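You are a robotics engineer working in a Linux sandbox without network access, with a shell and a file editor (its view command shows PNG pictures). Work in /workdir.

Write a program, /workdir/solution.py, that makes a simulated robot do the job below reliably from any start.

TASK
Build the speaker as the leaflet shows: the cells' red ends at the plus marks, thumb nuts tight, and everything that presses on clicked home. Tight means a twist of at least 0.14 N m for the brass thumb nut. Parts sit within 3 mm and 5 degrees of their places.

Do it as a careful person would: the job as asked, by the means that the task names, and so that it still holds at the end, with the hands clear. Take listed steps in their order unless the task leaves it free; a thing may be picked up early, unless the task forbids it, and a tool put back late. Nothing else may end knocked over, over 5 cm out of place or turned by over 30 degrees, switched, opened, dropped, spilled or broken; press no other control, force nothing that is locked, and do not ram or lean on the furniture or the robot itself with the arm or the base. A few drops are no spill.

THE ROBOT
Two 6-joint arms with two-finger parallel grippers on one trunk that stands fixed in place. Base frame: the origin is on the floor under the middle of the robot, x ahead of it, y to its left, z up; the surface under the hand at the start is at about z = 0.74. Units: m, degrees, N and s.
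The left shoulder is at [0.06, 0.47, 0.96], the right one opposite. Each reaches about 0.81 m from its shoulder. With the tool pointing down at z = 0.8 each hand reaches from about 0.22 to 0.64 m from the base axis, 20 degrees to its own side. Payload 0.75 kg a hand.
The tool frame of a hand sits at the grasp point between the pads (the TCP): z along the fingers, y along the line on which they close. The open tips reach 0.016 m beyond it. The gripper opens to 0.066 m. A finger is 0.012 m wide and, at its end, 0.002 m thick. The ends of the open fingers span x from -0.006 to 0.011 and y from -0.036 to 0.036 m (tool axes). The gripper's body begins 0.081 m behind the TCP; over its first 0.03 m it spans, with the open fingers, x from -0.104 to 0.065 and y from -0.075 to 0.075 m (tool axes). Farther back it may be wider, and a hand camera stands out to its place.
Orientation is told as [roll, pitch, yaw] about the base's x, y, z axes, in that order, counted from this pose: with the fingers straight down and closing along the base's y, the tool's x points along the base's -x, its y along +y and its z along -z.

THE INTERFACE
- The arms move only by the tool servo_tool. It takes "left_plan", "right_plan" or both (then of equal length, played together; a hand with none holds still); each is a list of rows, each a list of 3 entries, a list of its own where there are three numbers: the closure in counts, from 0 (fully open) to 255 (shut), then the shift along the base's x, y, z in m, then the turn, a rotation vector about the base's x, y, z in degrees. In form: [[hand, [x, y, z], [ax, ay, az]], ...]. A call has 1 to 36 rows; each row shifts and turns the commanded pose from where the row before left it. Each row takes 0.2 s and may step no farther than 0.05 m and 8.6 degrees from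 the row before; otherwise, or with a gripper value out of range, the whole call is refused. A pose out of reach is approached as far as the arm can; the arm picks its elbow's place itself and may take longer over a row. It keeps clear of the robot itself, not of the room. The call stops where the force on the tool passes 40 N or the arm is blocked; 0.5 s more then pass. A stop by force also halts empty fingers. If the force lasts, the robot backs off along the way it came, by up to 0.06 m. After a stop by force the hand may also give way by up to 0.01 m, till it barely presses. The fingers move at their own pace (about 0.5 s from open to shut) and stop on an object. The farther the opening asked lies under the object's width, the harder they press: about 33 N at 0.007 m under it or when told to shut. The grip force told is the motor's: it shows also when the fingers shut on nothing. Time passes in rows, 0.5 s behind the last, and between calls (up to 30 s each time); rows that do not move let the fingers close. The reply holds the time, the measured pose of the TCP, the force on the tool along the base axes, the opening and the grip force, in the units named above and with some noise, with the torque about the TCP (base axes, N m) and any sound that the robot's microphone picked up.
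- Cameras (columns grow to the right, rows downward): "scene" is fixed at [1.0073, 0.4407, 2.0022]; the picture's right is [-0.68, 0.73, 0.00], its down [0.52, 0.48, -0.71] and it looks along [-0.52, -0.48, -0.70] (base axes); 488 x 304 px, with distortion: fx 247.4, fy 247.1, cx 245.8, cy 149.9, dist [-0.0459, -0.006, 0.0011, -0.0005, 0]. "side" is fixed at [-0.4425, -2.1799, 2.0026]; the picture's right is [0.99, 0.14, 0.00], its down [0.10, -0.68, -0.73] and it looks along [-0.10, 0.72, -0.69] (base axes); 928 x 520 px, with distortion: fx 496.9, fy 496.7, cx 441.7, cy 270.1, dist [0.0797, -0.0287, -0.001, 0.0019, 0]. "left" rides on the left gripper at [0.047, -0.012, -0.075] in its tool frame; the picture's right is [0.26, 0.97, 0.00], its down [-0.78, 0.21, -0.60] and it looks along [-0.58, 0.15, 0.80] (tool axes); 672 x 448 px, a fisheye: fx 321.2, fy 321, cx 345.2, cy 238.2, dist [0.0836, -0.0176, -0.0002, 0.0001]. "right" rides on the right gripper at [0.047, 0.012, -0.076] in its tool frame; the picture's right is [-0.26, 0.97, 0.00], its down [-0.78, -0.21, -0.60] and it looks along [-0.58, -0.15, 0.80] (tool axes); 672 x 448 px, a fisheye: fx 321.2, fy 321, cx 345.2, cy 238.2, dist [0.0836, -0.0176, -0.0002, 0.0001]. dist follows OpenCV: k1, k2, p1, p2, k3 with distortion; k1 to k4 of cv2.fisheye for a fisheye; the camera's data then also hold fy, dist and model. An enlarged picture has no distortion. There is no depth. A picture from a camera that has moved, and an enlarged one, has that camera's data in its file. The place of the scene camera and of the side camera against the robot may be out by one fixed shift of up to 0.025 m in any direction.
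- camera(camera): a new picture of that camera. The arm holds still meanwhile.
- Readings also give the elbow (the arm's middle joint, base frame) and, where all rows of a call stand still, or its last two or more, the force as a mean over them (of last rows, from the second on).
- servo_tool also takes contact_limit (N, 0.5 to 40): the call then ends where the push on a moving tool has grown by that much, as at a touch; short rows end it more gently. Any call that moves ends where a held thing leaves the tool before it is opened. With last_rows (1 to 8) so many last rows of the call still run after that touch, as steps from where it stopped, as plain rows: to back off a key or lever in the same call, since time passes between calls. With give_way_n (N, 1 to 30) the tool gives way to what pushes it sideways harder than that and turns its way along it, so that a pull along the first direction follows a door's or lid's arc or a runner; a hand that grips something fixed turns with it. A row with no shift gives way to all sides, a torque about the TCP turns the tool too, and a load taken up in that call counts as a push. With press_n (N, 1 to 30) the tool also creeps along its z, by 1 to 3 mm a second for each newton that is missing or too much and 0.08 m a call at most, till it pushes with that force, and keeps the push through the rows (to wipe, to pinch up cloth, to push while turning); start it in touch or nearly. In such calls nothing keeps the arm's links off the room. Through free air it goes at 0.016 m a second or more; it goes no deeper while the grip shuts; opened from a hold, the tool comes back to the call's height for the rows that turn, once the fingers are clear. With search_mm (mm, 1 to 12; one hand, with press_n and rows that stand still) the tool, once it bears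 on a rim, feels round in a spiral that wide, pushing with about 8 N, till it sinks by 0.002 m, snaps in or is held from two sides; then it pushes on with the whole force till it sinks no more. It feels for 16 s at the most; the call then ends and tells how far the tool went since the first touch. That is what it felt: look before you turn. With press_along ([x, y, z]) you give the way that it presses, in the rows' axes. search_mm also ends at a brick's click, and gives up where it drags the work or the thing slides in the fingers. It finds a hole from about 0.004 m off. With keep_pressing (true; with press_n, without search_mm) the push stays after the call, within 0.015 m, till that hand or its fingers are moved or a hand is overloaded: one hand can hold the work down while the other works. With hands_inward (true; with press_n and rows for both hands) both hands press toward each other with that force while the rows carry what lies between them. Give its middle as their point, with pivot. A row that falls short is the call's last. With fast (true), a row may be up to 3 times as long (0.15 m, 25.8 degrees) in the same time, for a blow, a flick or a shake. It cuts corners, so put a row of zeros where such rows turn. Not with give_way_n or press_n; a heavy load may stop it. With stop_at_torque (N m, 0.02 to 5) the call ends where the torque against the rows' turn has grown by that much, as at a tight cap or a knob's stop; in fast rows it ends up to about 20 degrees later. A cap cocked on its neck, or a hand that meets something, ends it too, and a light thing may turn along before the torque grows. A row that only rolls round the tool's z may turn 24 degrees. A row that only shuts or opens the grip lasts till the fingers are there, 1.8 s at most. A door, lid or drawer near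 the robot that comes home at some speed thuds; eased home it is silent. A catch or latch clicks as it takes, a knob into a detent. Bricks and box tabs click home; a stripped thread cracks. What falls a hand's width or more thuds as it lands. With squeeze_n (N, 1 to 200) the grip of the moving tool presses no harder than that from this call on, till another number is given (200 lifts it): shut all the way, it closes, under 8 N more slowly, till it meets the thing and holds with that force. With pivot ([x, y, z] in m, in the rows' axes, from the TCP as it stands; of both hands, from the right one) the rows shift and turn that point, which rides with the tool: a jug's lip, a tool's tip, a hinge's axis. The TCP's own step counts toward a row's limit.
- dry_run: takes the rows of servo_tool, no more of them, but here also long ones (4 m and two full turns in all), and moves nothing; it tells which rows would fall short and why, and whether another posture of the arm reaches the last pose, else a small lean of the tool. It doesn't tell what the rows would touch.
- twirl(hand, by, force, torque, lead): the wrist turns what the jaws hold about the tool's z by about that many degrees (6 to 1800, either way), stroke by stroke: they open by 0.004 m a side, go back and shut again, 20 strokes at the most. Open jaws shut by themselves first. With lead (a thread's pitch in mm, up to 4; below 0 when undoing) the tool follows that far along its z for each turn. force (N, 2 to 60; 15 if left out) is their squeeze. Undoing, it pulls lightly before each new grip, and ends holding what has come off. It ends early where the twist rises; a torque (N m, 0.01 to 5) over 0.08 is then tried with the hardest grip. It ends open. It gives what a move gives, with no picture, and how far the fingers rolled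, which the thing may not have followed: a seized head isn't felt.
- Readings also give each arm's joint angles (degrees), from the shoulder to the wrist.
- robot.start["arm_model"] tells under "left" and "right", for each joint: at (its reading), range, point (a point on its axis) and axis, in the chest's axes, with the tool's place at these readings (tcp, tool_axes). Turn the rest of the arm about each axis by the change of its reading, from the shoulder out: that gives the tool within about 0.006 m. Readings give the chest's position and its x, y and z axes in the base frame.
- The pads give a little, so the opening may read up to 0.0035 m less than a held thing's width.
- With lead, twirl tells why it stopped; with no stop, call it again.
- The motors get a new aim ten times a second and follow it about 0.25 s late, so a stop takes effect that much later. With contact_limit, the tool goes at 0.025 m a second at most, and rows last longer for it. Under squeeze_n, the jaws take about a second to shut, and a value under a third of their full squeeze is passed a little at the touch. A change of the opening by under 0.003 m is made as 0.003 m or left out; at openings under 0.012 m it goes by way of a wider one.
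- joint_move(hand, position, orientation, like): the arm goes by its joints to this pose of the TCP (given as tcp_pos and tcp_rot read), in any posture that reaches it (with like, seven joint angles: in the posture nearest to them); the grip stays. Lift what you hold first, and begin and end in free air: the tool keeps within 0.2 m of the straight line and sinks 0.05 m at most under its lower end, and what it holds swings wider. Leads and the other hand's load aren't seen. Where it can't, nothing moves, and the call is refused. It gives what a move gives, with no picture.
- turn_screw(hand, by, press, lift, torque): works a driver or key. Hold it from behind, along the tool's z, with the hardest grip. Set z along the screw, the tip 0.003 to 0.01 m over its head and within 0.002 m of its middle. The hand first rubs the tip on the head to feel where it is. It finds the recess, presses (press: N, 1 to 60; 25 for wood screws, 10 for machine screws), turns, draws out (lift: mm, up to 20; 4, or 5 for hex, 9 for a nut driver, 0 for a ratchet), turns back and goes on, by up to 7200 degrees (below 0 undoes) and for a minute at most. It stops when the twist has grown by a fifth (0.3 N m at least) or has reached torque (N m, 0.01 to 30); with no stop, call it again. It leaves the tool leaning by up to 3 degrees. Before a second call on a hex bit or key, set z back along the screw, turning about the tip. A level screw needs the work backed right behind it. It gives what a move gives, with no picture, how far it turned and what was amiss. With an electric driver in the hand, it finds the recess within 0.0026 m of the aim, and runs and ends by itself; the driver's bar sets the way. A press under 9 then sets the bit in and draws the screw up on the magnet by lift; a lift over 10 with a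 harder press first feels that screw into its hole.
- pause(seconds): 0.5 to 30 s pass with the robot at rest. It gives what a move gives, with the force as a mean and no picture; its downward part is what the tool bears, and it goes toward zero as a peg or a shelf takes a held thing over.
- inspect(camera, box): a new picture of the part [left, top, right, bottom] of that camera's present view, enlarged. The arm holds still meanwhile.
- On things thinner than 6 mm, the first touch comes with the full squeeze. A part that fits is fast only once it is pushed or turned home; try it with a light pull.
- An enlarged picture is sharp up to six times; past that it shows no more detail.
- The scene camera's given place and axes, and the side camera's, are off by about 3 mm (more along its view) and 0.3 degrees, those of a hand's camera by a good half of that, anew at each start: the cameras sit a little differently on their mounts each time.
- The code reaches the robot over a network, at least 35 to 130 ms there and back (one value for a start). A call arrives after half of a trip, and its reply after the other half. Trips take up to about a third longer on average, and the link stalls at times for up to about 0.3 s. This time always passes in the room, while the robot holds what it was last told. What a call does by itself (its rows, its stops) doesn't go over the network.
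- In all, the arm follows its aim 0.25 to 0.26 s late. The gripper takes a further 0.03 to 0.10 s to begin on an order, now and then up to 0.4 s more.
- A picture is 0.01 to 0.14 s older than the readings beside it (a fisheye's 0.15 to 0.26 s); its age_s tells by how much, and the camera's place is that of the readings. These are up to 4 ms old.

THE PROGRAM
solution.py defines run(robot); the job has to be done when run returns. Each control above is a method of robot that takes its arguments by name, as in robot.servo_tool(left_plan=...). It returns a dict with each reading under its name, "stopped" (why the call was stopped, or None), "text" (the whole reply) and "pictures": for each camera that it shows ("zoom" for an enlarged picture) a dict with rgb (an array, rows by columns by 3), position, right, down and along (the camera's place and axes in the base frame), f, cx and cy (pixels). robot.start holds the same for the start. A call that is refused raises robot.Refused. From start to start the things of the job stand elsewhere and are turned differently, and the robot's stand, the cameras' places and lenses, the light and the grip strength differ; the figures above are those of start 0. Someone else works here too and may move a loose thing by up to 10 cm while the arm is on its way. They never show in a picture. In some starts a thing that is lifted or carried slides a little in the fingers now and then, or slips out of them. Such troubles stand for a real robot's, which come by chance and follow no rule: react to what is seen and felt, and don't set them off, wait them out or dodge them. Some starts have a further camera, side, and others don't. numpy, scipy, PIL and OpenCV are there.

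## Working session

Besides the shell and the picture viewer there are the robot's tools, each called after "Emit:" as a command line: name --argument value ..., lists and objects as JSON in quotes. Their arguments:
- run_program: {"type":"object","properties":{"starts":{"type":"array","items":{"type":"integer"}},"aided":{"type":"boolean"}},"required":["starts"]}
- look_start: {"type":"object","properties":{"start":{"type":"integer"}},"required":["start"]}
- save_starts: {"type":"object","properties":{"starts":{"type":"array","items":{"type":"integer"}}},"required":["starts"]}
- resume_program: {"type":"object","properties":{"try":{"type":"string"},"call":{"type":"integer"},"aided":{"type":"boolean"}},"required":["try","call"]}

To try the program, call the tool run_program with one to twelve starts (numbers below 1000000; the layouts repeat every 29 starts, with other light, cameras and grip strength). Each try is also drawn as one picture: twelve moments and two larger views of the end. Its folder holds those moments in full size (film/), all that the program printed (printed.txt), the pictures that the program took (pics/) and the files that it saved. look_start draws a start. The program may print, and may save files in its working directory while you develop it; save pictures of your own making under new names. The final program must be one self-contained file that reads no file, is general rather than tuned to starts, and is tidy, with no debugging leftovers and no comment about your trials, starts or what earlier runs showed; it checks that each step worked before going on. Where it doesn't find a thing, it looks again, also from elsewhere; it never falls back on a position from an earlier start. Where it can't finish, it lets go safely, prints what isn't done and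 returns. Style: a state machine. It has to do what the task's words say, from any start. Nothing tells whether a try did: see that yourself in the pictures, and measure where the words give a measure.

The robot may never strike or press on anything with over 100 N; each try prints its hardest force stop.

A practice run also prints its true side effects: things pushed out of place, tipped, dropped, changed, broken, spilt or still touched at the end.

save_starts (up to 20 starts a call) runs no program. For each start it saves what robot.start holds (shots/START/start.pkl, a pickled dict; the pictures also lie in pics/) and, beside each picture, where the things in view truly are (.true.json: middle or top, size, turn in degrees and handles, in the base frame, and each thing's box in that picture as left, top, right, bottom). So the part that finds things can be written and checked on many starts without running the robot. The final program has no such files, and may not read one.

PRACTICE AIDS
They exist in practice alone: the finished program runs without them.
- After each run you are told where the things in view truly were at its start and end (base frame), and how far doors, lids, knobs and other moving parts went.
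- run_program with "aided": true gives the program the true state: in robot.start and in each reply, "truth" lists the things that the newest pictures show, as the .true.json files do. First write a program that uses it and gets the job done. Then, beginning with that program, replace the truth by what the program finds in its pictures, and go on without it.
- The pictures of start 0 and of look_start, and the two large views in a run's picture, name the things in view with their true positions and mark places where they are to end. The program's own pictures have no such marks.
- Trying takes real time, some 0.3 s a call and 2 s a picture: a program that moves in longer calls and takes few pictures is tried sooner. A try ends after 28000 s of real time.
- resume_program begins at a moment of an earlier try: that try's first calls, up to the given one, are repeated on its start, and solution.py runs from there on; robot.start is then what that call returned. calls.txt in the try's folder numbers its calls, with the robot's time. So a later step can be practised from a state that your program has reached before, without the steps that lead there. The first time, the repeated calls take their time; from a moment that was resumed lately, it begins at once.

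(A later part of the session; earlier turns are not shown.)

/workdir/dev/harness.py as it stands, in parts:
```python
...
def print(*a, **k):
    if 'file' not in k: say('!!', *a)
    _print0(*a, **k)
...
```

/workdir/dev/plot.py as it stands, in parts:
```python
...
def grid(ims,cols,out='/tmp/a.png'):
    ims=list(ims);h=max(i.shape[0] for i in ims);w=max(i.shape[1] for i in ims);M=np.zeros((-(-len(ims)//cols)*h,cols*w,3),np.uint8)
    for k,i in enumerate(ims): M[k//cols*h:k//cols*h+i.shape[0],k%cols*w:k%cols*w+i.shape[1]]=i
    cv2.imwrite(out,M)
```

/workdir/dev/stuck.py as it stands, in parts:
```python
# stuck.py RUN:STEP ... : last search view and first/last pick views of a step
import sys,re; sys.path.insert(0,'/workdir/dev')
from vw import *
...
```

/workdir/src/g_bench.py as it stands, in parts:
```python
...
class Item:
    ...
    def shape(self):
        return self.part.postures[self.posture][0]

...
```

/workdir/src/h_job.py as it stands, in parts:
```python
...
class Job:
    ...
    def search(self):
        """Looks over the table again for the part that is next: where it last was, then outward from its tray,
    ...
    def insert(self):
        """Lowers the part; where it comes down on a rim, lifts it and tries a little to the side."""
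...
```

Emit:
run_program --starts '[121,205,297,386,476,565,660,749,837,925,1013,1101]' --aided false

```text
start 121: the program ran to its end; ended at 1617 s after 1176 calls; force stops 0; side effects: none; picture: runs/036_start121/film.png
truly, at the start (base frame, m): speaker shell middle [0.453, -0.132, 0.77], turned 11.0 degrees; amplifier board middle [0.362, 0.136, 0.77], turned 125.0 degrees; speaker front panel middle [0.568, 0.158, 0.76], turned -92.0 degrees; speaker driver middle [0.589, -0.357, 0.763], turned -85.0 degrees; speaker driver middle [0.599, -0.476, 0.763], turned -85.0 degrees; lithium cell middle [0.488, 0.093, 0.753], turned -92.0 degrees; lithium cell middle [0.44, 0.094, 0.753], turned -92.0 degrees; brass thumb nut middle [0.384, 0.251, 0.75], turned 88.0 degrees; brass thumb nut middle [0.382, 0.193, 0.75], turned 88.0 degrees; brass thumb nut middle [0.378, 0.077, 0.75], turned 88.0 degrees; round grille middle [0.504, -0.364, 0.752], turned 95.0 degrees; tweeter middle [0.377, -0.341, 0.755], turned 155.0 degrees; round grille middle [0.514, -0.483, 0.752], turned 95.0 degrees; tweeter middle [0.448, -0.499, 0.755], turned 95.0 degrees; volume knob middle [0.442, -0.429, 0.753], turned 95.0 degrees; green button cap middle [0.394, -0.488, 0.751], turned 95.0 degrees
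truly, at the end (base frame, m): speaker shell middle [0.324, -0.111, 0.77], turned -90.0 degrees; amplifier board middle [0.324, -0.112, 0.784], turned -89.0 degrees; speaker front panel middle [0.324, -0.111, 0.788], turned -90.0 degrees; speaker driver middle [0.323, -0.179, 0.781], turned -47.0 degrees; speaker driver middle [0.324, -0.043, 0.781], turned -27.0 degrees; lithium cell middle [0.306, -0.111, 0.76], turned -90.0 degrees; lithium cell middle [0.341, -0.111, 0.759], turned -90.0 degrees; brass thumb nut middle [0.283, -0.228, 0.796], turned 99.0 degrees; brass thumb nut middle [0.283, 0.006, 0.796], turned 40.0 degrees; brass thumb nut middle [0.365, -0.228, 0.796], turned 47.0 degrees; brass thumb nut middle [0.365, 0.006, 0.796], turned 61.0 degrees; round grille middle [0.324, -0.179, 0.798], turned 129.0 degrees; tweeter middle [0.324, 0.003, 0.794], turned -168.0 degrees; round grille middle [0.324, -0.043, 0.798], turned 153.0 degrees; tweeter middle [0.324, -0.225, 0.794], turned 163.0 degrees; volume knob middle [0.34, -0.111, 0.8], turned 129.0 degrees
Step 1: the cell is in its place.
Step 2: the cell is in its place.
Step 3: the amplifier board is in its place.
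Step 4: the front panel is in its place.
Step 5: the thumb nut is in its place.
Step 6: the thumb nut is in its place.
Step 7: the thumb nut is in its place.
Step 8: the thumb nut is in its place.
Step 9: the driver is in its place.
Step 10: the driver is in its place.
Step 11: the grille is in its place.
Step 12: the grille is in its place.
Step 13: the tweeter is in its place.
Step 14: the tweeter is in its place.
Step 15: the volume knob is in its place.
Step 16: the green cap is in its place.
Step 17: the white cap is in its place.
Step 18: the orange cap is in its place.
The speaker is built.

start 205: the program ran to its end; ended at 1657 s after 1195 calls; force stops 3, the hardest at 45 N; side effects: none; picture: runs/036_start205/film.png
truly, at the start (base frame, m): speaker shell middle [0.371, -0.114, 0.77], turned 89.0 degrees; amplifier board middle [0.31, 0.345, 0.768], turned 3.0 degrees; speaker front panel middle [0.45, 0.229, 0.76], turned -89.0 degrees; speaker driver middle [0.481, -0.365, 0.763], turned -92.0 degrees; speaker driver middle [0.477, -0.485, 0.763], turned -92.0 degrees; lithium cell middle [0.373, 0.16, 0.753], turned -89.0 degrees; lithium cell middle [0.325, 0.16, 0.753], turned -89.0 degrees; brass thumb nut middle [0.261, 0.314, 0.75], turned 90.0 degrees; brass thumb nut middle [0.262, 0.256, 0.75], turned 91.0 degrees; brass thumb nut middle [0.263, 0.198, 0.75], turned 91.0 degrees; brass thumb nut middle [0.263, 0.14, 0.75], turned 91.0 degrees; round grille middle [0.396, -0.363, 0.752], turned 88.0 degrees; tweeter middle [0.293, -0.317, 0.755], turned -60.0 degrees; round grille middle [0.392, -0.483, 0.752], turned 88.0 degrees; tweeter middle [0.325, -0.491, 0.755], turned 88.0 degrees; volume knob middle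 [0.327, -0.421, 0.753], turned 88.0 degrees
truly, at the end (base frame, m): speaker shell middle [0.272, -0.044, 0.77], turned -97.0 degrees; amplifier board middle [0.272, -0.044, 0.784], turned -97.0 degrees; speaker front panel middle [0.272, -0.045, 0.788], turned -97.0 degrees; speaker driver middle [0.265, -0.113, 0.781], turned -38.0 degrees; speaker driver middle [0.28, 0.023, 0.781], turned -29.0 degrees; lithium cell middle [0.255, -0.042, 0.76], turned -97.0 degrees; lithium cell middle [0.29, -0.046, 0.759], turned -97.0 degrees; brass thumb nut middle [0.218, -0.156, 0.796], turned -180.0 degrees; brass thumb nut middle [0.327, 0.067, 0.796], turned 8.0 degrees; brass thumb nut middle [0.245, 0.077, 0.796], turned -6.0 degrees; brass thumb nut middle [0.299, -0.165, 0.796], turned 116.0 degrees; round grille middle [0.264, -0.112, 0.798], turned 138.0 degrees; tweeter middle [0.285, 0.068, 0.794], turned 64.0 degrees; round grille middle [0.28, 0.023, 0.798], turned 152.0 degrees; tweeter middle [0.259, -0.158, 0.794], turned 161.0 degrees; volume knob middle [0.288, -0.046, 0.8], turned 142.0 degrees
Step 1: the cell is in its place.
Step 2: the cell is in its place.
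Step 3: the amplifier board is in its place.
Step 4: the front panel is in its place.
place: the left arm was stopped: stopped in row 5 (left hand): the held thing left the tool; the commanded pose is now the measured one
Step 5: the thumb nut is in its place.
Step 6: the thumb nut is in its place.
Step 7: the thumb nut is in its place.
Step 8: the thumb nut is in its place.
Step 9: the driver is in its place.
Step 10: the driver is in its place.
Step 11: the grille is in its place.
Step 12: the grille is in its place.
Step 13: the tweeter is in its place.
Step 14: the tweeter is in its place.
Step 15: the volume knob is in its place.
Step 16: the green cap is in its place.
Step 17: the white cap is in its place.
Step 18: the orange cap is in its place.
The speaker is built.

start 297: the program ran to its end; ended at 1581 s after 1162 calls; force stops 0; side effects: none; picture: runs/036_start297/film.png
truly, at the start (base frame, m): speaker shell middle [0.394, -0.047, 0.77], turned -17.0 degrees; amplifier board middle [0.331, 0.336, 0.77], turned 22.0 degrees; speaker front panel middle [0.513, 0.249, 0.76], turned -95.0 degrees; speaker driver middle [0.528, -0.302, 0.763], turned -82.0 degrees; speaker driver middle [0.544, -0.421, 0.763], turned -82.0 degrees; lithium cell middle [0.429, 0.188, 0.753], turned -95.0 degrees; lithium cell middle [0.382, 0.192, 0.753], turned -95.0 degrees; brass thumb nut middle [0.328, 0.294, 0.75], turned 85.0 degrees; brass thumb nut middle [0.323, 0.236, 0.75], turned 85.0 degrees; brass thumb nut middle [0.318, 0.178, 0.75], turned 85.0 degrees; round grille middle [0.443, -0.313, 0.752], turned 98.0 degrees; tweeter middle [0.331, -0.344, 0.755], turned 88.0 degrees; round grille middle [0.46, -0.432, 0.752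], turned 98.0 degrees; tweeter middle [0.395, -0.451, 0.755], turned 98.0 degrees; volume knob middle [0.385, -0.382, 0.753], turned 98.0 degrees; green button cap middle [0.34, -0.443, 0.751], turned 98.0 degrees
truly, at the end (base frame, m): speaker shell middle [0.283, -0.015, 0.77], turned -87.0 degrees; amplifier board middle [0.283, -0.016, 0.784], turned -86.0 degrees; speaker front panel middle [0.284, -0.016, 0.788], turned -87.0 degrees; speaker driver middle [0.281, 0.052, 0.781], turned -30.0 degrees; speaker driver middle [0.288, -0.084, 0.781], turned -31.0 degrees; lithium cell middle [0.266, -0.016, 0.76], turned -88.0 degrees; lithium cell middle [0.301, -0.014, 0.76], turned -87.0 degrees; brass thumb nut middle [0.331, -0.13, 0.796], turned 43.0 degrees; brass thumb nut middle [0.249, -0.135, 0.796], turned 53.0 degrees; brass thumb nut middle [0.317, 0.104, 0.796], turned 49.0 degrees; brass thumb nut middle [0.236, 0.099, 0.796], turned 58.0 degrees; round grille middle [0.28, 0.052, 0.798], turned 149.0 degrees; tweeter middle [0.291, -0.13, 0.794], turned 131.0 degrees; round grille middle [0.288, -0.084, 0.798], turned 162.0 degrees; tweeter middle [0.277, 0.098, 0.794], turned -120.0 degrees; volume knob middle [0.299, -0.015, 0.8], turned 140.0 degrees
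Step 1: the cell is in its place.
Step 2: the cell is in its place.
Step 3: the amplifier board is in its place.
Step 4: the front panel is in its place.
Step 5: the thumb nut is in its place.
Step 6: the thumb nut is in its place.
insert: the thumb nut does not go in
Step 7: the thumb nut is in its place.
Step 8: the thumb nut is in its place.
Step 9: the driver is in its place.
Step 10: the driver is in its place.
Step 11: the grille is in its place.
Step 12: the grille is in its place.
Step 13: the tweeter is in its place.
Step 14: the tweeter is in its place.
Step 15: the volume knob is in its place.
Step 16: the green cap is in its place.
Step 17: the white cap is in its place.
Step 18: the orange cap is in its place.
The speaker is built.

start 386: the program ran to its end; ended at 1595 s after 1156 calls; force stops 0; side effects: none; picture: runs/036_start386/film.png
truly, at the start (base frame, m): speaker shell middle [0.499, -0.038, 0.77], turned 31.0 degrees; amplifier board middle [0.337, 0.259, 0.767], turned 69.0 degrees; speaker front panel middle [0.565, 0.251, 0.76], turned -102.0 degrees; speaker driver middle [0.583, -0.261, 0.763], turned -90.0 degrees; speaker driver middle [0.583, -0.381, 0.763], turned -90.0 degrees; lithium cell middle [0.474, 0.201, 0.753], turned -102.0 degrees; lithium cell middle [0.427, 0.211, 0.753], turned -102.0 degrees; brass thumb nut middle [0.399, 0.375, 0.75], turned 78.0 degrees; brass thumb nut middle [0.387, 0.318, 0.75], turned 78.0 degrees; brass thumb nut middle [0.375, 0.262, 0.75], turned 77.0 degrees; brass thumb nut middle [0.363, 0.205, 0.75], turned 78.0 degrees; round grille middle [0.498, -0.261, 0.752], turned 90.0 degrees; tweeter middle [0.396, -0.265, 0.755], turned 141.0 degrees; round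 grille middle [0.498, -0.381, 0.752], turned 90.0 degrees; tweeter middle [0.431, -0.39, 0.755], turned 90.0 degrees; volume knob middle [0.431, -0.32, 0.753], turned 90.0 degrees
truly, at the end (base frame, m): speaker shell middle [0.331, 0.022, 0.77], turned -87.0 degrees; amplifier board middle [0.332, 0.023, 0.784], turned -87.0 degrees; speaker front panel middle [0.332, 0.022, 0.788], turned -87.0 degrees; speaker driver middle [0.328, 0.091, 0.781], turned -47.0 degrees; speaker driver middle [0.336, -0.046, 0.781], turned -48.0 degrees; lithium cell middle [0.314, 0.022, 0.76], turned -87.0 degrees; lithium cell middle [0.349, 0.023, 0.759], turned -87.0 degrees; brass thumb nut middle [0.366, 0.142, 0.796], turned 32.0 degrees; brass thumb nut middle [0.297, -0.097, 0.796], turned 28.0 degrees; brass thumb nut middle [0.379, -0.092, 0.796], turned 7.0 degrees; brass thumb nut middle [0.284, 0.137, 0.796], turned 41.0 degrees; round grille middle [0.328, 0.09, 0.798], turned 124.0 degrees; tweeter middle [0.338, -0.091, 0.794], turned -175.0 degrees; round grille middle [0.336, -0.045, 0.798], turned 133.0 degrees; tweeter middle [0.325, 0.136, 0.794], turned 104.0 degrees; volume knob middle [0.348, 0.024, 0.8], turned 133.0 degrees
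Step 1: the cell is in its place.
Step 2: the cell is in its place.
Step 3: the amplifier board is in its place.
Step 4: the front panel is in its place.
Step 5: the thumb nut is in its place.
Step 6: the thumb nut is in its place.
Step 7: the thumb nut is in its place.
Step 8: the thumb nut is in its place.
Step 9: the driver is in its place.
Step 10: the driver is in its place.
Step 11: the grille is in its place.
Step 12: the grille is in its place.
Step 13: the tweeter is in its place.
Step 14: the tweeter is in its place.
Step 15: the volume knob is in its place.
Step 16: the green cap is in its place.
Step 17: the white cap is in its place.
Step 18: the orange cap is in its place.
The speaker is built.

start 476: the program ran to its end; ended at 1741 s after 1284 calls; force stops 0; side effects: none; picture: runs/036_start476/film.png
truly, at the start (base frame, m): speaker shell middle [0.527, 0.031, 0.77], turned 16.0 degrees; amplifier board middle [0.363, 0.386, 0.77], turned -17.0 degrees; speaker front panel middle [0.571, 0.319, 0.76], turned -87.0 degrees; speaker driver middle [0.595, -0.23, 0.763], turned -80.0 degrees; speaker driver middle [0.615, -0.348, 0.763], turned -80.0 degrees; lithium cell middle [0.497, 0.247, 0.753], turned -87.0 degrees; lithium cell middle [0.449, 0.245, 0.753], turned -87.0 degrees; brass thumb nut middle [0.382, 0.339, 0.75], turned 92.0 degrees; brass thumb nut middle [0.385, 0.281, 0.75], turned 93.0 degrees; brass thumb nut middle [0.388, 0.223, 0.75], turned 93.0 degrees; round grille middle [0.512, -0.244, 0.752], turned 100.0 degrees; tweeter middle [0.439, -0.274, 0.755], turned 37.0 degrees; round grille middle [0.531, -0.362, 0.752], turned 100.0 degrees; tweeter middle [0.467, -0.383, 0.755], turned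 100.0 degrees; volume knob middle [0.455, -0.314, 0.753], turned 100.0 degrees; green button cap middle [0.412, -0.377, 0.751], turned 100.0 degrees
truly, at the end (base frame, m): speaker shell middle [0.318, -0.005, 0.77], turned -98.0 degrees; amplifier board middle [0.318, -0.004, 0.784], turned -98.0 degrees; speaker front panel middle [0.318, -0.005, 0.788], turned -98.0 degrees; speaker driver middle [0.31, -0.072, 0.781], turned -48.0 degrees; speaker driver middle [0.328, 0.062, 0.781], turned -30.0 degrees; lithium cell middle [0.301, -0.003, 0.76], turned -98.0 degrees; lithium cell middle [0.336, -0.008, 0.76], turned -99.0 degrees; brass thumb nut middle [0.343, -0.127, 0.796], turned -57.0 degrees; brass thumb nut middle [0.374, 0.105, 0.796], turned 41.0 degrees; brass thumb nut middle [0.293, 0.116, 0.796], turned 35.0 degrees; brass thumb nut middle [0.262, -0.116, 0.796], turned 49.0 degrees; round grille middle [0.309, -0.073, 0.798], turned 121.0 degrees; tweeter middle [0.303, -0.118, 0.794], turned 70.0 degrees; round grille middle [0.328, 0.062, 0.798], turned 152.0 degrees; tweeter middle [0.334, 0.108, 0.794], turned -146.0 degrees; volume knob middle [0.334, -0.007, 0.8], turned 141.0 degrees
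Step 1: the cell is in its place.
Step 2: the cell is in its place.
Step 3: the amplifier board is in its place.
Step 4: the front panel is in its place.
Step 5: the thumb nut is in its place.
Step 6: the thumb nut is in its place.
Step 7: the thumb nut is in its place.
Step 8: the thumb nut is in its place.
Step 9: the driver is in its place.
Step 10: the driver is in its place.
insert: the grille does not go in
Step 11: the grille is in its place.
Step 12: the grille is in its place.
Step 13: the tweeter is in its place.
Step 14: the tweeter is in its place.
Step 15: the volume knob is in its place.
Step 16: the green cap is in its place.
Step 17: the white cap is in its place.
Step 18: the orange cap is in its place.
The speaker is built.

start 565: the program ran to its end; ended at 1616 s after 1072 calls; force stops 0; side effects: none; picture: runs/036_start565/film.png
truly, at the start (base frame, m): speaker shell middle [0.431, -0.062, 0.77], turned 157.0 degrees; amplifier board middle [0.296, 0.293, 0.768], turned -97.0 degrees; speaker front panel middle [0.513, 0.281, 0.76], turned -89.0 degrees; speaker driver middle [0.561, -0.333, 0.763], turned -93.0 degrees; speaker driver middle [0.556, -0.453, 0.763], turned -93.0 degrees; lithium cell middle [0.436, 0.211, 0.753], turned -89.0 degrees; lithium cell middle [0.388, 0.21, 0.753], turned -89.0 degrees; brass thumb nut middle [0.323, 0.364, 0.75], turned 91.0 degrees; brass thumb nut middle [0.324, 0.306, 0.75], turned 91.0 degrees; brass thumb nut middle [0.325, 0.248, 0.75], turned 91.0 degrees; brass thumb nut middle [0.327, 0.19, 0.75], turned 91.0 degrees; round grille middle [0.476, -0.329, 0.752], turned 87.0 degrees; tweeter middle [0.349, -0.29, 0.755], turned -17.0 degrees; round grille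 middle [0.471, -0.449, 0.752], turned 87.0 degrees; tweeter middle [0.403, -0.455, 0.755], turned 87.0 degrees; volume knob middle [0.407, -0.386, 0.753], turned 87.0 degrees
truly, at the end (base frame, m): speaker shell middle [0.285, 0.003, 0.77], turned -93.0 degrees; amplifier board middle [0.285, 0.003, 0.784], turned -93.0 degrees; speaker front panel middle [0.285, 0.003, 0.788], turned -93.0 degrees; speaker driver middle [0.281, -0.063, 0.781], turned -47.0 degrees; speaker driver middle [0.289, 0.071, 0.781], turned -27.0 degrees; lithium cell middle [0.268, 0.004, 0.76], turned -94.0 degrees; lithium cell middle [0.303, 0.002, 0.76], turned -94.0 degrees; brass thumb nut middle [0.333, 0.118, 0.796], turned 43.0 degrees; brass thumb nut middle [0.319, -0.116, 0.796], turned 64.0 degrees; brass thumb nut middle [0.237, -0.111, 0.796], turned 119.0 degrees; brass thumb nut middle [0.251, 0.123, 0.796], turned 59.0 degrees; round grille middle [0.288, 0.071, 0.798], turned 133.0 degrees; tweeter middle [0.349, -0.288, 0.755], turned -17.0 degrees; round grille middle [0.467, -0.448, 0.774], turned -179.0 degrees; tweeter middle [0.403, -0.453, 0.755], turned 87.0 degrees; volume knob middle [0.407, -0.384, 0.753], turned 87.0 degrees
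Step 1: the cell is in its place.
Step 2: the cell is in its place.
Step 3: the amplifier board is in its place.
Step 4: the front panel is in its place.
Step 5: the thumb nut is in its place.
Step 6: the thumb nut is in its place.
Step 7: the thumb nut is in its place.
Step 8: the thumb nut is in its place.
Step 9: the driver is in its place.
Step 10: the driver is in its place.
Step 11: the grille is in its place.
pick: the fingers did not shut on the part
Not done: grille, tweeter, tweeter, volume knob, green cap, white cap, orange cap

start 660: the program ran to its end; ended at 1961 s after 1300 calls; force stops 0; side effects: none; picture: runs/036_start660/film.png
truly, at the start (base frame, m): speaker shell middle [0.522, 0.02, 0.77], turned -11.0 degrees; amplifier board middle [0.315, 0.246, 0.765], turned -73.0 degrees; speaker front panel middle [0.559, 0.328, 0.76], turned -90.0 degrees; speaker driver middle [0.594, -0.27, 0.763], turned -92.0 degrees; speaker driver middle [0.59, -0.39, 0.763], turned -92.0 degrees; lithium cell middle [0.481, 0.26, 0.753], turned -90.0 degrees; lithium cell middle [0.433, 0.26, 0.753], turned -90.0 degrees; brass thumb nut middle [0.372, 0.415, 0.75], turned 90.0 degrees; brass thumb nut middle [0.371, 0.357, 0.75], turned 90.0 degrees; brass thumb nut middle [0.371, 0.299, 0.75], turned 90.0 degrees; brass thumb nut middle [0.371, 0.241, 0.75], turned 90.0 degrees; round grille middle [0.51, -0.267, 0.752], turned 88.0 degrees; tweeter middle [0.419, -0.219, 0.755], turned 124.0 degrees; round grille middle [0.505, -0.387, 0.752], turned 88.0 degrees; tweeter middle [0.438, -0.394, 0.755], turned 88.0 degrees; volume knob middle [0.44, -0.324, 0.753], turned 88.0 degrees
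truly, at the end (base frame, m): speaker shell middle [0.318, -0.008, 0.77], turned -90.0 degrees; amplifier board middle [0.318, -0.007, 0.784], turned -90.0 degrees; speaker front panel middle [0.319, -0.008, 0.788], turned -90.0 degrees; speaker driver middle [0.319, 0.06, 0.781], turned -53.0 degrees; speaker driver middle [0.319, -0.076, 0.781], turned -43.0 degrees; lithium cell middle [0.301, -0.008, 0.759], turned -91.0 degrees; lithium cell middle [0.336, -0.008, 0.759], turned -91.0 degrees; brass thumb nut middle [0.36, 0.109, 0.796], turned 42.0 degrees; brass thumb nut middle [0.278, 0.109, 0.796], turned 41.0 degrees; brass thumb nut middle [0.359, -0.125, 0.796], turned -22.0 degrees; brass thumb nut middle [0.277, -0.125, 0.796], turned -33.0 degrees; round grille middle [0.319, -0.076, 0.798], turned 128.0 degrees; tweeter middle [0.319, 0.106, 0.794], turned -158.0 degrees; round grille middle [0.319, 0.06, 0.798], turned 137.0 degrees; tweeter middle [0.319, -0.122, 0.794], turned 156.0 degrees; volume knob middle [0.334, -0.007, 0.8], turned 128.0 degrees
Step 1: the cell is in its place.
place: the seat of the cell does not show clearly
Step 2: the cell is in its place.
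Step 3: the amplifier board is in its place.
Step 4: the front panel is in its place.
Step 5: the thumb nut is in its place.
Step 6: the thumb nut is in its place.
Step 7: the thumb nut is in its place.
Step 8: the thumb nut is in its place.
Step 9: the driver is in its place.
Step 10: the driver is in its place.
Step 11: the grille is in its place.
insert: the grille does not go in
Step 12: the grille is in its place.
Step 13: the tweeter is in its place.
Step 14: the tweeter is in its place.
Step 15: the volume knob is in its place.
Step 16: the green cap is in its place.
pick: the fingers came down on something
pick: the fingers came down on something
pick: the fingers came down on something
choose: no hand can take the white cap to its place
pick: the fingers did not shut on the part
pick: the fingers came down on something
pick: the fingers came down on something
Not done: white cap, orange cap

start 749: the program ran to its end; ended at 1521 s after 1120 calls; force stops 0; side effects: none; picture: runs/036_start749/film.png
truly, at the start (base frame, m): speaker shell middle [0.571, 0.01, 0.77], turned -142.0 degrees; amplifier board middle [0.448, 0.411, 0.769], turned 21.0 degrees; speaker front panel middle [0.608, 0.338, 0.76], turned -78.0 degrees; speaker driver middle [0.616, -0.286, 0.763], turned -95.0 degrees; speaker driver middle [0.606, -0.405, 0.763], turned -95.0 degrees; lithium cell middle [0.545, 0.256, 0.753], turned -78.0 degrees; lithium cell middle [0.498, 0.246, 0.753], turned -78.0 degrees; brass thumb nut middle [0.406, 0.386, 0.75], turned 102.0 degrees; brass thumb nut middle [0.418, 0.329, 0.75], turned 102.0 degrees; brass thumb nut middle [0.429, 0.272, 0.75], turned 102.0 degrees; brass thumb nut middle [0.441, 0.215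, 0.75], turned 102.0 degrees; round grille middle [0.531, -0.279, 0.752], turned 85.0 degrees; tweeter middle [0.444, -0.219, 0.755], turned 129.0 degrees; round grille middle [0.521, -0.398, 0.752], turned 85.0 degrees; tweeter middle [0.454, -0.403, 0.755], turned 85.0 degrees; volume knob middle [0.459, -0.333, 0.753], turned 85.0 degrees
truly, at the end (base frame, m): speaker shell middle [0.388, -0.001, 0.77], turned -100.0 degrees; amplifier board middle [0.389, 0.0, 0.784], turned -100.0 degrees; speaker front panel middle [0.389, -0.001, 0.788], turned -100.0 degrees; speaker driver middle [0.377, -0.068, 0.781], turned -62.0 degrees; speaker driver middle [0.401, 0.066, 0.781], turned -43.0 degrees; lithium cell middle [0.371, 0.002, 0.759], turned -100.0 degrees; lithium cell middle [0.406, -0.004, 0.759], turned -100.0 degrees; brass thumb nut middle [0.409, -0.123, 0.796], turned 48.0 degrees; brass thumb nut middle [0.368, 0.121, 0.796], turned 37.0 degrees; brass thumb nut middle [0.449, 0.107, 0.796], turned 70.0 degrees; brass thumb nut middle [0.328, -0.109, 0.796], turned 69.0 degrees; round grille middle [0.4, 0.066, 0.798], turned 127.0 degrees; tweeter middle [0.408, 0.111, 0.794], turned 122.0 degrees; round grille middle [0.377, -0.068, 0.798], turned 127.0 degrees; tweeter middle [0.369, -0.114, 0.794], turned 136.0 degrees; volume knob middle [0.405, -0.003, 0.8], turned 115.0 degrees
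Step 1: the cell is in its place.
Step 2: the cell is in its place.
Step 3: the amplifier board is in its place.
Step 4: the front panel is in its place.
Step 5: the thumb nut is in its place.
Step 6: the thumb nut is in its place.
Step 7: the thumb nut is in its place.
Step 8: the thumb nut is in its place.
Step 9: the driver is in its place.
Step 10: the driver is in its place.
Step 11: the grille is in its place.
Step 12: the grille is in its place.
Step 13: the tweeter is in its place.
Step 14: the tweeter is in its place.
Step 15: the volume knob is in its place.
Step 16: the green cap is in its place.
pick: the fingers came down on something
Step 17: the white cap is in its place.
Step 18: the orange cap is in its place.
The speaker is built.

start 837: the program ran to its end; ended at 1745 s after 1224 calls; force stops 0; side effects: none; picture: runs/036_start837/film.png
truly, at the start (base frame, m): speaker shell middle [0.41, -0.098, 0.77], turned -29.0 degrees; amplifier board middle [0.34, 0.355, 0.765], turned 73.0 degrees; speaker front panel middle [0.5, 0.187, 0.76], turned -101.0 degrees; speaker driver middle [0.53, -0.323, 0.763], turned -91.0 degrees; speaker driver middle [0.528, -0.443, 0.763], turned -91.0 degrees; lithium cell middle [0.41, 0.135, 0.753], turned -101.0 degrees; lithium cell middle [0.363, 0.144, 0.753], turned -101.0 degrees; brass thumb nut middle [0.332, 0.308, 0.75], turned 79.0 degrees; brass thumb nut middle [0.321, 0.251, 0.75], turned 79.0 degrees; brass thumb nut middle [0.309, 0.194, 0.75], turned 79.0 degrees; brass thumb nut middle [0.298, 0.138, 0.75], turned 79.0 degrees; round grille middle [0.445, -0.321, 0.752], turned 89.0 degrees; tweeter middle [0.334, -0.264, 0.755], turned -172.0 degrees; round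 grille middle [0.443, -0.441, 0.752], turned 89.0 degrees; tweeter middle [0.375, -0.449, 0.755], turned 89.0 degrees; volume knob middle [0.377, -0.379, 0.753], turned 89.0 degrees
truly, at the end (base frame, m): speaker shell middle [0.269, -0.065, 0.77], turned -92.0 degrees; amplifier board middle [0.268, -0.066, 0.784], turned -92.0 degrees; speaker front panel middle [0.269, -0.065, 0.788], turned -93.0 degrees; speaker driver middle [0.272, 0.003, 0.781], turned -43.0 degrees; speaker driver middle [0.266, -0.133, 0.781], turned -36.0 degrees; lithium cell middle [0.286, -0.066, 0.76], turned -93.0 degrees; brass thumb nut middle [0.305, -0.184, 0.796], turned 16.0 degrees; brass thumb nut middle [0.233, 0.053, 0.796], turned 32.0 degrees; brass thumb nut middle [0.314, 0.05, 0.796], turned -13.0 degrees; brass thumb nut middle [0.223, -0.18, 0.796], turned 61.0 degrees; round grille middle [0.272, 0.003, 0.798], turned 136.0 degrees; tweeter middle [0.264, -0.179, 0.794], turned -175.0 degrees; round grille middle [0.266, -0.133, 0.798], turned -165.0 degrees; tweeter middle [0.274, 0.049, 0.794], turned 156.0 degrees; volume knob middle [0.284, -0.066, 0.8], turned 125.0 degrees; green button cap middle [0.249, -0.041, 0.798], turned 146.0 degrees
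Step 1: the cell is in its place.
Step 2: the cell is in its place.
Step 3: the amplifier board is in its place.
Step 4: the front panel is in its place.
Step 5: the thumb nut is in its place.
Step 6: the thumb nut is in its place.
Step 7: the thumb nut is in its place.
Step 8: the thumb nut is in its place.
Step 9: the driver is in its place.
Step 10: the driver is in its place.
Step 11: the grille is in its place.
insert: the grille does not go in
Step 12: the grille is in its place.
Step 13: the tweeter is in its place.
Step 14: the tweeter is in its place.
Step 15: the volume knob is in its place.
Step 16: the green cap is in its place.
Step 17: the white cap is in its place.
Step 18: the orange cap is in its place.
The speaker is built.

start 925: the program ran to its end; ended at 1604 s after 1101 calls; force stops 0; side effects: none; picture: runs/036_start925/film.png
truly, at the start (base frame, m): speaker shell middle [0.509, 0.032, 0.77], turned -18.0 degrees; amplifier board middle [0.466, 0.359, 0.77], turned -134.0 degrees; speaker front panel middle [0.613, 0.3, 0.76], turned -93.0 degrees; speaker driver middle [0.653, -0.261, 0.763], turned -92.0 degrees; speaker driver middle [0.648, -0.381, 0.763], turned -92.0 degrees; lithium cell middle [0.532, 0.235, 0.753], turned -93.0 degrees; lithium cell middle [0.484, 0.237, 0.753], turned -93.0 degrees; brass thumb nut middle [0.429, 0.395, 0.75], turned 87.0 degrees; brass thumb nut middle [0.424, 0.279, 0.75], turned 87.0 degrees; brass thumb nut middle [0.421, 0.221, 0.75], turned 87.0 degrees; round grille middle [0.568, -0.257, 0.752], turned 88.0 degrees; tweeter middle [0.423, -0.257, 0.755], turned 150.0 degrees; round grille middle [0.563, -0.377, 0.752], turned 88.0 degrees; tweeter middle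 [0.496, -0.384, 0.755], turned 88.0 degrees; volume knob middle [0.499, -0.314, 0.753], turned 88.0 degrees; green button cap middle [0.444, -0.367, 0.751], turned 88.0 degrees
truly, at the end (base frame, m): speaker shell middle [0.37, 0.014, 0.77], turned -93.0 degrees; amplifier board middle [0.37, 0.013, 0.784], turned -93.0 degrees; speaker front panel middle [0.371, 0.013, 0.788], turned -93.0 degrees; speaker driver middle [0.367, -0.055, 0.781], turned -57.0 degrees; speaker driver middle [0.374, 0.081, 0.781], turned -46.0 degrees; lithium cell middle [0.353, 0.014, 0.759], turned -93.0 degrees; lithium cell middle [0.388, 0.013, 0.76], turned -93.0 degrees; brass thumb nut middle [0.335, 0.132, 0.796], turned 16.0 degrees; brass thumb nut middle [0.323, -0.101, 0.796], turned 34.0 degrees; brass thumb nut middle [0.405, -0.105, 0.796], turned 21.0 degrees; brass thumb nut middle [0.417, 0.128, 0.796], turned 50.0 degrees; round grille middle [0.374, 0.081, 0.798], turned 124.0 degrees; tweeter middle [0.376, 0.127, 0.794], turned -114.0 degrees; round grille middle [0.367, -0.055, 0.798], turned 134.0 degrees; tweeter middle [0.365, -0.101, 0.794], turned 144.0 degrees; volume knob middle [0.386, 0.012, 0.8], turned 123.0 degrees
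Step 1: the cell is in its place.
Step 2: the cell is in its place.
Step 3: the amplifier board is in its place.
Step 4: the front panel is in its place.
Step 5: the thumb nut is in its place.
Step 6: the thumb nut is in its place.
Step 7: the thumb nut is in its place.
Step 8: the thumb nut is in its place.
Step 9: the driver is in its place.
Step 10: the driver is in its place.
Step 11: the grille is in its place.
Step 12: the grille is in its place.
Step 13: the tweeter is in its place.
Step 14: the tweeter is in its place.
Step 15: the volume knob is in its place.
Step 16: the green cap is in its place.
Step 17: the white cap is in its place.
Step 18: the orange cap is in its place.
The speaker is built.

start 1013: the program ran to its end; ended at 1672 s after 1215 calls; force stops 0; side effects: none; picture: runs/036_start1013/film.png
truly, at the start (base frame, m): speaker shell middle [0.54, -0.056, 0.77], turned 88.0 degrees; amplifier board middle [0.393, 0.214, 0.769], turned -130.0 degrees; speaker front panel middle [0.615, 0.258, 0.76], turned -99.0 degrees; speaker driver middle [0.645, -0.324, 0.763], turned -93.0 degrees; speaker driver middle [0.639, -0.444, 0.763], turned -93.0 degrees; lithium cell middle [0.528, 0.203, 0.753], turned -99.0 degrees; lithium cell middle [0.48, 0.21, 0.753], turned -99.0 degrees; round grille middle [0.56, -0.32, 0.752], turned 87.0 degrees; tweeter middle [0.444, -0.269, 0.755], turned -81.0 degrees; round grille middle [0.554, -0.44, 0.752], turned 87.0 degrees; tweeter middle [0.487, -0.447, 0.755], turned 87.0 degrees; volume knob middle [0.49, -0.377, 0.753], turned 87.0 degrees; green button cap middle [0.434, -0.429, 0.751], turned 87.0 degrees; white button cap middle [0.502, -0.296, 0.751], turned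 176.0 degrees; orange button cap middle [0.437, -0.374, 0.751], turned 87.0 degrees; cream parts tray middle [0.542, -0.379, 0.746], turned -93.0 degrees
truly, at the end (base frame, m): speaker shell middle [0.367, 0.013, 0.77], turned -96.0 degrees; amplifier board middle [0.366, 0.012, 0.784], turned -96.0 degrees; speaker front panel middle [0.366, 0.012, 0.788], turned -96.0 degrees; speaker driver middle [0.359, -0.055, 0.781], turned -50.0 degrees; speaker driver middle [0.373, 0.08, 0.781], turned -28.0 degrees; lithium cell middle [0.349, 0.015, 0.759], turned -96.0 degrees; lithium cell middle [0.384, 0.011, 0.76], turned -97.0 degrees; brass thumb nut middle [0.313, -0.099, 0.796], turned 17.0 degrees; brass thumb nut middle [0.395, -0.108, 0.796], turned 11.0 degrees; round grille middle [0.373, 0.08, 0.798], turned 131.0 degrees; tweeter middle [0.354, -0.101, 0.794], turned -50.0 degrees; round grille middle [0.359, -0.056, 0.798], turned 141.0 degrees; tweeter middle [0.378, 0.125, 0.794], turned 121.0 degrees; volume knob middle [0.382, 0.011, 0.8], turned 130.0 degrees; green button cap middle [0.349, 0.038, 0.798], turned 141.0 degrees; white button cap middle [0.346, 0.014, 0.798], turned -141.0 degrees
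Step 1: the cell is in its place.
Step 2: the cell is in its place.
Step 3: the amplifier board is in its place.
Step 4: the front panel is in its place.
Step 5: the thumb nut is in its place.
Step 6: the thumb nut is in its place.
Step 7: the thumb nut is in its place.
Step 8: the thumb nut is in its place.
Step 9: the driver is in its place.
Step 10: the driver is in its place.
Step 11: the grille is in its place.
Step 12: the grille is in its place.
Step 13: the tweeter is in its place.
Step 14: the tweeter is in its place.
Step 15: the volume knob is in its place.
Step 16: the green cap is in its place.
Step 17: the white cap is in its place.
Step 18: the orange cap is in its place.
The speaker is built.

start 1101: the program ran to its end; ended at 1682 s after 1218 calls; force stops 0; side effects: none; picture: runs/036_start1101/film.png
truly, at the start (base frame, m): speaker shell middle [0.45, 0.025, 0.77], turned -143.0 degrees; amplifier board middle [0.347, 0.345, 0.768], turned -132.0 degrees; speaker front panel middle [0.567, 0.333, 0.76], turned -81.0 degrees; speaker driver middle [0.559, -0.262, 0.763], turned -85.0 degrees; speaker driver middle [0.569, -0.381, 0.763], turned -85.0 degrees; lithium cell middle [0.5, 0.254, 0.753], turned -81.0 degrees; lithium cell middle [0.453, 0.247, 0.753], turned -81.0 degrees; brass thumb nut middle [0.368, 0.391, 0.75], turned 99.0 degrees; brass thumb nut middle [0.377, 0.334, 0.75], turned 98.0 degrees; brass thumb nut middle [0.385, 0.276, 0.75], turned 99.0 degrees; brass thumb nut middle [0.394, 0.219, 0.75], turned 99.0 degrees; round grille middle [0.474, -0.269, 0.752], turned 95.0 degrees; tweeter middle [0.352, -0.224, 0.755], turned -63.0 degrees; round grille middle [0.484, -0.388, 0.752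], turned 95.0 degrees; tweeter middle [0.418, -0.404, 0.755], turned 95.0 degrees; volume knob middle [0.413, -0.334, 0.753], turned 95.0 degrees
truly, at the end (base frame, m): speaker shell middle [0.326, 0.011, 0.77], turned -89.0 degrees; amplifier board middle [0.326, 0.011, 0.784], turned -89.0 degrees; speaker front panel middle [0.325, 0.011, 0.788], turned -89.0 degrees; speaker driver middle [0.326, -0.057, 0.781], turned -42.0 degrees; speaker driver middle [0.325, 0.078, 0.781], turned -29.0 degrees; lithium cell middle [0.308, 0.01, 0.759], turned -89.0 degrees; lithium cell middle [0.343, 0.011, 0.759], turned -90.0 degrees; brass thumb nut middle [0.368, -0.106, 0.796], turned -43.0 degrees; brass thumb nut middle [0.286, -0.107, 0.796], turned 24.0 degrees; brass thumb nut middle [0.283, 0.127, 0.796], turned 62.0 degrees; brass thumb nut middle [0.365, 0.128, 0.796], turned 71.0 degrees; round grille middle [0.325, 0.079, 0.798], turned 134.0 degrees; tweeter middle [0.324, 0.125, 0.794], turned -83.0 degrees; round grille middle [0.326, -0.057, 0.798], turned 141.0 degrees; tweeter middle [0.326, -0.103, 0.794], turned 153.0 degrees; volume knob middle [0.342, 0.011, 0.8], turned 130.0 degrees
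Step 1: the cell is in its place.
Step 2: the cell is in its place.
Step 3: the amplifier board is in its place.
Step 4: the front panel is in its place.
Step 5: the thumb nut is in its place.
Step 6: the thumb nut is in its place.
Step 7: the thumb nut is in its place.
Step 8: the thumb nut is in its place.
Step 9: the driver is in its place.
Step 10: the driver is in its place.
Step 11: the grille is in its place.
Step 12: the grille is in its place.
Step 13: the tweeter is in its place.
Step 14: the tweeter is in its place.
Step 15: the volume knob is in its place.
Step 16: the green cap is in its place.
Step 17: the white cap is in its place.
Step 18: the orange cap is in its place.
The speaker is built.
```

```bash
cd /workdir; ls runs/036_start565/pics | tail -4; ls runs/036_start660/pics | tail -4; ls runs/036_start565/film; cat runs/036_start565/pics/$(ls runs/036_start565/pics | grep json | tail -1); grep -n inspect runs/036_start565/calls.txt | tail -75 | awk '{printf "%s:%s ", $1,$2}'; cat dev/plot.py
```

```text
994_zoom.json
994_zoom.png
996_zoom.json
996_zoom.png
991_zoom.json
991_zoom.png
993_zoom.json
993_zoom.png
00_0s.png
01_49s.png
02_109s.png
03_154s.png
04_241s.png
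05_370s.png
06_570s.png
07_744s.png
08_922s.png
09_1080s.png
10_1331s.png
11_1616s.png
{"position": [0.5789, -0.3609, 0.9976], "right": [0.6515, 0.7562, 0.0607], "down": [0.473, -0.4675, 0.7468], "along": [0.5931, -0.4579, -0.6623], "f": 371.2, "cx": 300.8, "cy": 540.5, "age_s": 0.208}909:909:1364.3 911:911:1367.0 913:913:1369.9 916:916:1374.5 918:918:1376.8 920:920:1379.3 922:922:1382.3 924:924:1384.8 926:926:1388.2 928:928:1391.3 930:930:1394.6 932:932:1397.2 934:934:1401.0 938:938:1409.9 940:940:1412.3 943:943:1417.2 945:945:1419.6 947:947:1422.7 949:949:1426.3 951:951:1429.0 953:953:1431.8 956:956:1436.1 958:958:1438.4 960:960:1440.9 962:962:1444.0 964:964:1446.4 966:966:1449.8 969:969:1454.2 971:971:1457.5 973:973:1460.2 975:975:1463.9 979:979:1472.8 981:981:1475.2 983:983:1478.6 985:985:1481.1 987:987:1484.1 990:990:1489.2 992:992:1491.8 994:994:1494.7 997:997:1499.2 999:999:1501.5 1001:1001:1503.9 1003:1003:1507.0 1005:1005:1509.5 1007:1007:1512.9 1009:1009:1516.0 1011:1011:1519.3 1013:1013:1521.9 1015:1015:1525.6 1018:1018:1533.1 1020:1020:1535.5 1022:1022:1538.9 1024:1024:1541.4 1026:1026:1544.4 1028:1028:1548.0 1030:1030:1550.7 1032:1032:1553.6 1035:1035:1557.8 1037:1037:1560.1 1039:1039:1562.5 1041:1041:1565.6 1043:1043:1568.0 1045:1045:1571.4 1047:1047:1574.5 1049:1049:1577.8 1051:1051:1580.4 1053:1053:1584.3 1057:1057:1593.2 1059:1059:1595.6 1061:1061:1599.0 1063:1063:1601.6 1065:1065:1604.6 1067:1067:1608.3 1069:1069:1610.9 1071:1071:1613.8 import numpy as np,cv2
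COL=[(0,0,220),(0,150,0),(220,0,0),(0,150,200),(200,0,200),(150,150,0),(0,0,0)]
def plot(series,title='',w=420,h=260,dots=True,lines=True):
    im=np.full((h,w,3),255,np.uint8); X=np.concatenate([np.asarray(s[0],float) for s in series]);Y=np.concatenate([np.asarray(s[1],float) for s in series])
    x0,x1,y0,y1=X.min(),X.max()+1e-9,Y.min(),Y.max()+1e-9
    f=lambda x,y:(int(40+(x-x0)/(x1-x0)*(w-50)),int(h-20-(y-y0)/(y1-y0)*(h-40)))
    for t in np.linspace(0,1,5):
        y=y0+t*(y1-y0);x=x0+t*(x1-x0);cv2.line(im,f(x0,y),f(x1,y),(225,)*3);cv2.line(im,f(x,y0),f(x,y1),(225,)*3)
        cv2.putText(im,'%.3g'%y,(0,f(x0,y)[1]+4),0,.35,(0,0,0));cv2.putText(im,'%.3g'%x,(f(x,y0)[0]-15,h-5),0,.35,(0,0,0))
    for s,c in zip(series,COL*3):
        p=[f(a,b) for a,b in zip(s[0],s[1])]
        if lines: cv2.polylines(im,[np.array(p)],False,c,1,cv2.LINE_AA)
        if dots:
            for a in p: cv2.circle(im,a,2,c,-1)
    cv2.putText(im,title,(45,13),0,.45,(0,0,0));return im
def grid(ims,cols,out='/tmp/a.png'):
    ims=list(ims);h=max(i.shape[0] for i in ims);w=max(i.shape[1] for i in ims);M=np.zeros((-(-len(ims)//cols)*h,cols*w,3),np.uint8)
    for k,i in enumerate(ims): M[k//cols*h:k//cols*h+i.shape[0],k%cols*w:k%cols*w+i.shape[1]]=i
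    cv2.imwrite(out,M)
```

View /workdir/runs/036_start565/film.png

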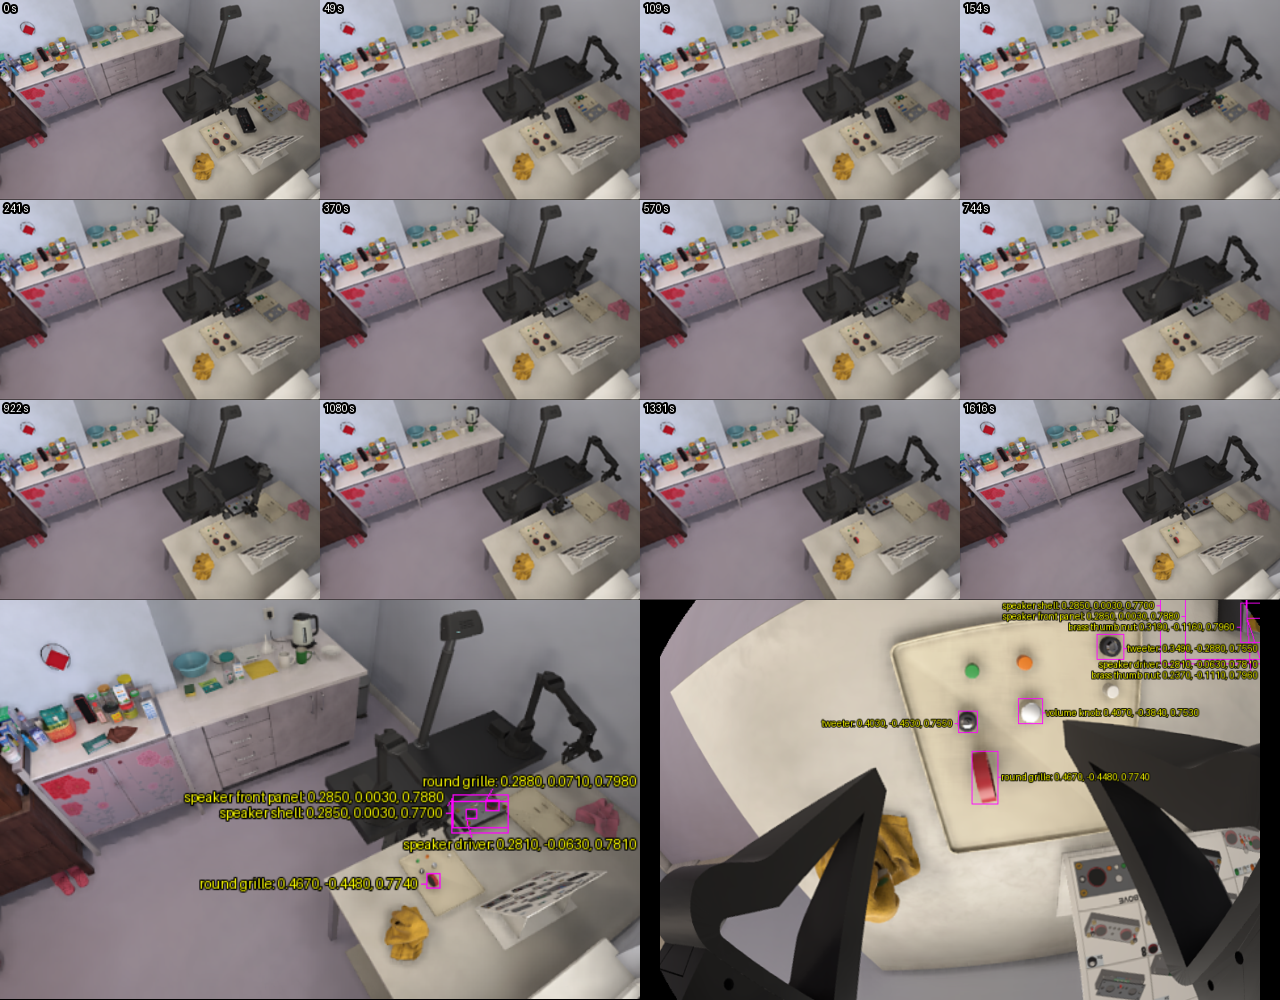

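```bash
cd /workdir; cat > dev/pv.py <<'EOF'
# pv.py RUN FROM TO size cols [out]  : program's own pictures by call number
import sys,glob,json,re; sys.path.insert(0,'/workdir/dev')
import numpy as np,cv2
from plot import grid
run,a,b,size,cols=sys.argv[1],*map(int,sys.argv[2:6])
fs=sorted((int(re.search(r'(\d+)_zoom',f).group(1)),f) for f in glob.glob(f'/workdir/runs/{run}/pics/*_zoom.png'))
ims=[]
for n,f in fs:
    if a<=n<=b:
        im=cv2.imread(f); im=(255*(im/255)**.8).astype(np.uint8); k=size/max(im.shape[:2]); im=cv2.resize(im,None,fx=k,fy=k,interpolation=cv2.INTER_AREA); cv2.putText(im,str(n),(3,14),0,.5,(0,255,255)); ims.append(im)
grid(ims,cols,sys.argv[6] if len(sys.argv)>6 else '/tmp/a.png'); print(len(ims))
EOF
awk '$1>=835 && $1<=900 {printf "%s:%s%s ", $1,$2,substr($4,1,1)}' runs/036_start565/calls.txt; echo; python3 dev/pv.py 036_start565 845 900 380 4
awk '$1>=1130 {printf "%s%s ", $1,substr($4,1,1)}' runs/036_start660/calls.txt; python3 dev/pv.py 036_start660 1150 1300 260 7 /tmp/b.png
```

```text
835:1257.2s 836:1258.2s 837:1259.2s 838:1260.3s 839:1261.3s 840:1262.3s 841:1263.3s 842:1264.3s 843:1265.3s 844:1266.4s 845:1267.4s 846:1268.4s 847:1269.6s 848:1271.1s 849:1273.1s 850:1274.5s 851:1276.7s 852:1276.8i 853:1278.4s 854:1282.7s 855:1284.5s 856:1284.5i 857:1286.1s 858:1286.2i 859:1287.6s 860:1288.6s 861:1288.7i 862:1289.8s 863:1290.8s 864:1291.8s 865:1292.8s 866:1293.8s 867:1295.5s 868:1296.7s 869:1298.3s 870:1303.1s 871:1303.2i 872:1305.0s 873:1308.6s 874:1310.2s 875:1310.3i 876:1314.3s 877:1314.4i 878:1316.5s 879:1316.6i 880:1319.0s 881:1319.1i 882:1322.1s 883:1322.2i 884:1324.6s 885:1324.7i 886:1328.0s 887:1328.1i 888:1331.1s 889:1331.2i 890:1334.3s 891:1334.4i 892:1336.9s 893:1337.0i 894:1340.6s 895:1340.7i 896:1343.9s 897:1345.3s 898:1349.3s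 899:1349.4i 900:1351.7s 
5
1130i 1131s 1132s 1133s 1134s 1135s 1136s 1137s 1138s 1139s 1140s 1141s 1142s 1143s 1144s 1145s 1146s 1147i 1148s 1149s 1150s 1151s 1152s 1153i 1154s 1155s 1156s 1157i 1158s 1159s 1160s 1161s 1162i 1163s 1164s 1165s 1166s 1167i 1168s 1169s 1170s 1171i 1172s 1173s 1174s 1175i 1176s 1177s 1178s 1179s 1180i 1181s 1182s 1183s 1184i 1185s 1186s 1187s 1188s 1189s 1190i 1191s 1192s 1193s 1194s 1195i 1196s 1197s 1198s 1199i 1200s 1201i 1202s 1203s 1204s 1205i 1206s 1207s 1208s 1209i 1210s 1211s 1212s 1213s 1214s 1215s 1216s 1217s 1218s 1219s 1220s 1221i 1222s 1223s 1224s 1225s 1226i 1227s 1228i 1229s 1230i 1231s 1232s 1233s 1234i 1235s 1236s 1237s 1238i 1239s 1240i 1241s 1242s 1243s 1244s 1245i 1246s 1247s 1248s 1249s 1250s 1251s 1252s 1253s 1254i 1255s 1256s 1257s 1258s 1259s 1260s 1261s 1262s 1263s 1264s 1265s 1266s 1267s 1268i 1269s 1270i 1271s 1272i 1273s 1274s 1275s 1276s 1277s 1278s 1279i 1280s 1281s 1282s 1283i 1284s 1285s 1286s 1287s 1288i 1289s 1290s 1291s 1292s 1293s 1294s 1295i 1296s 1297s 1298s 1299i 1300s 27
```

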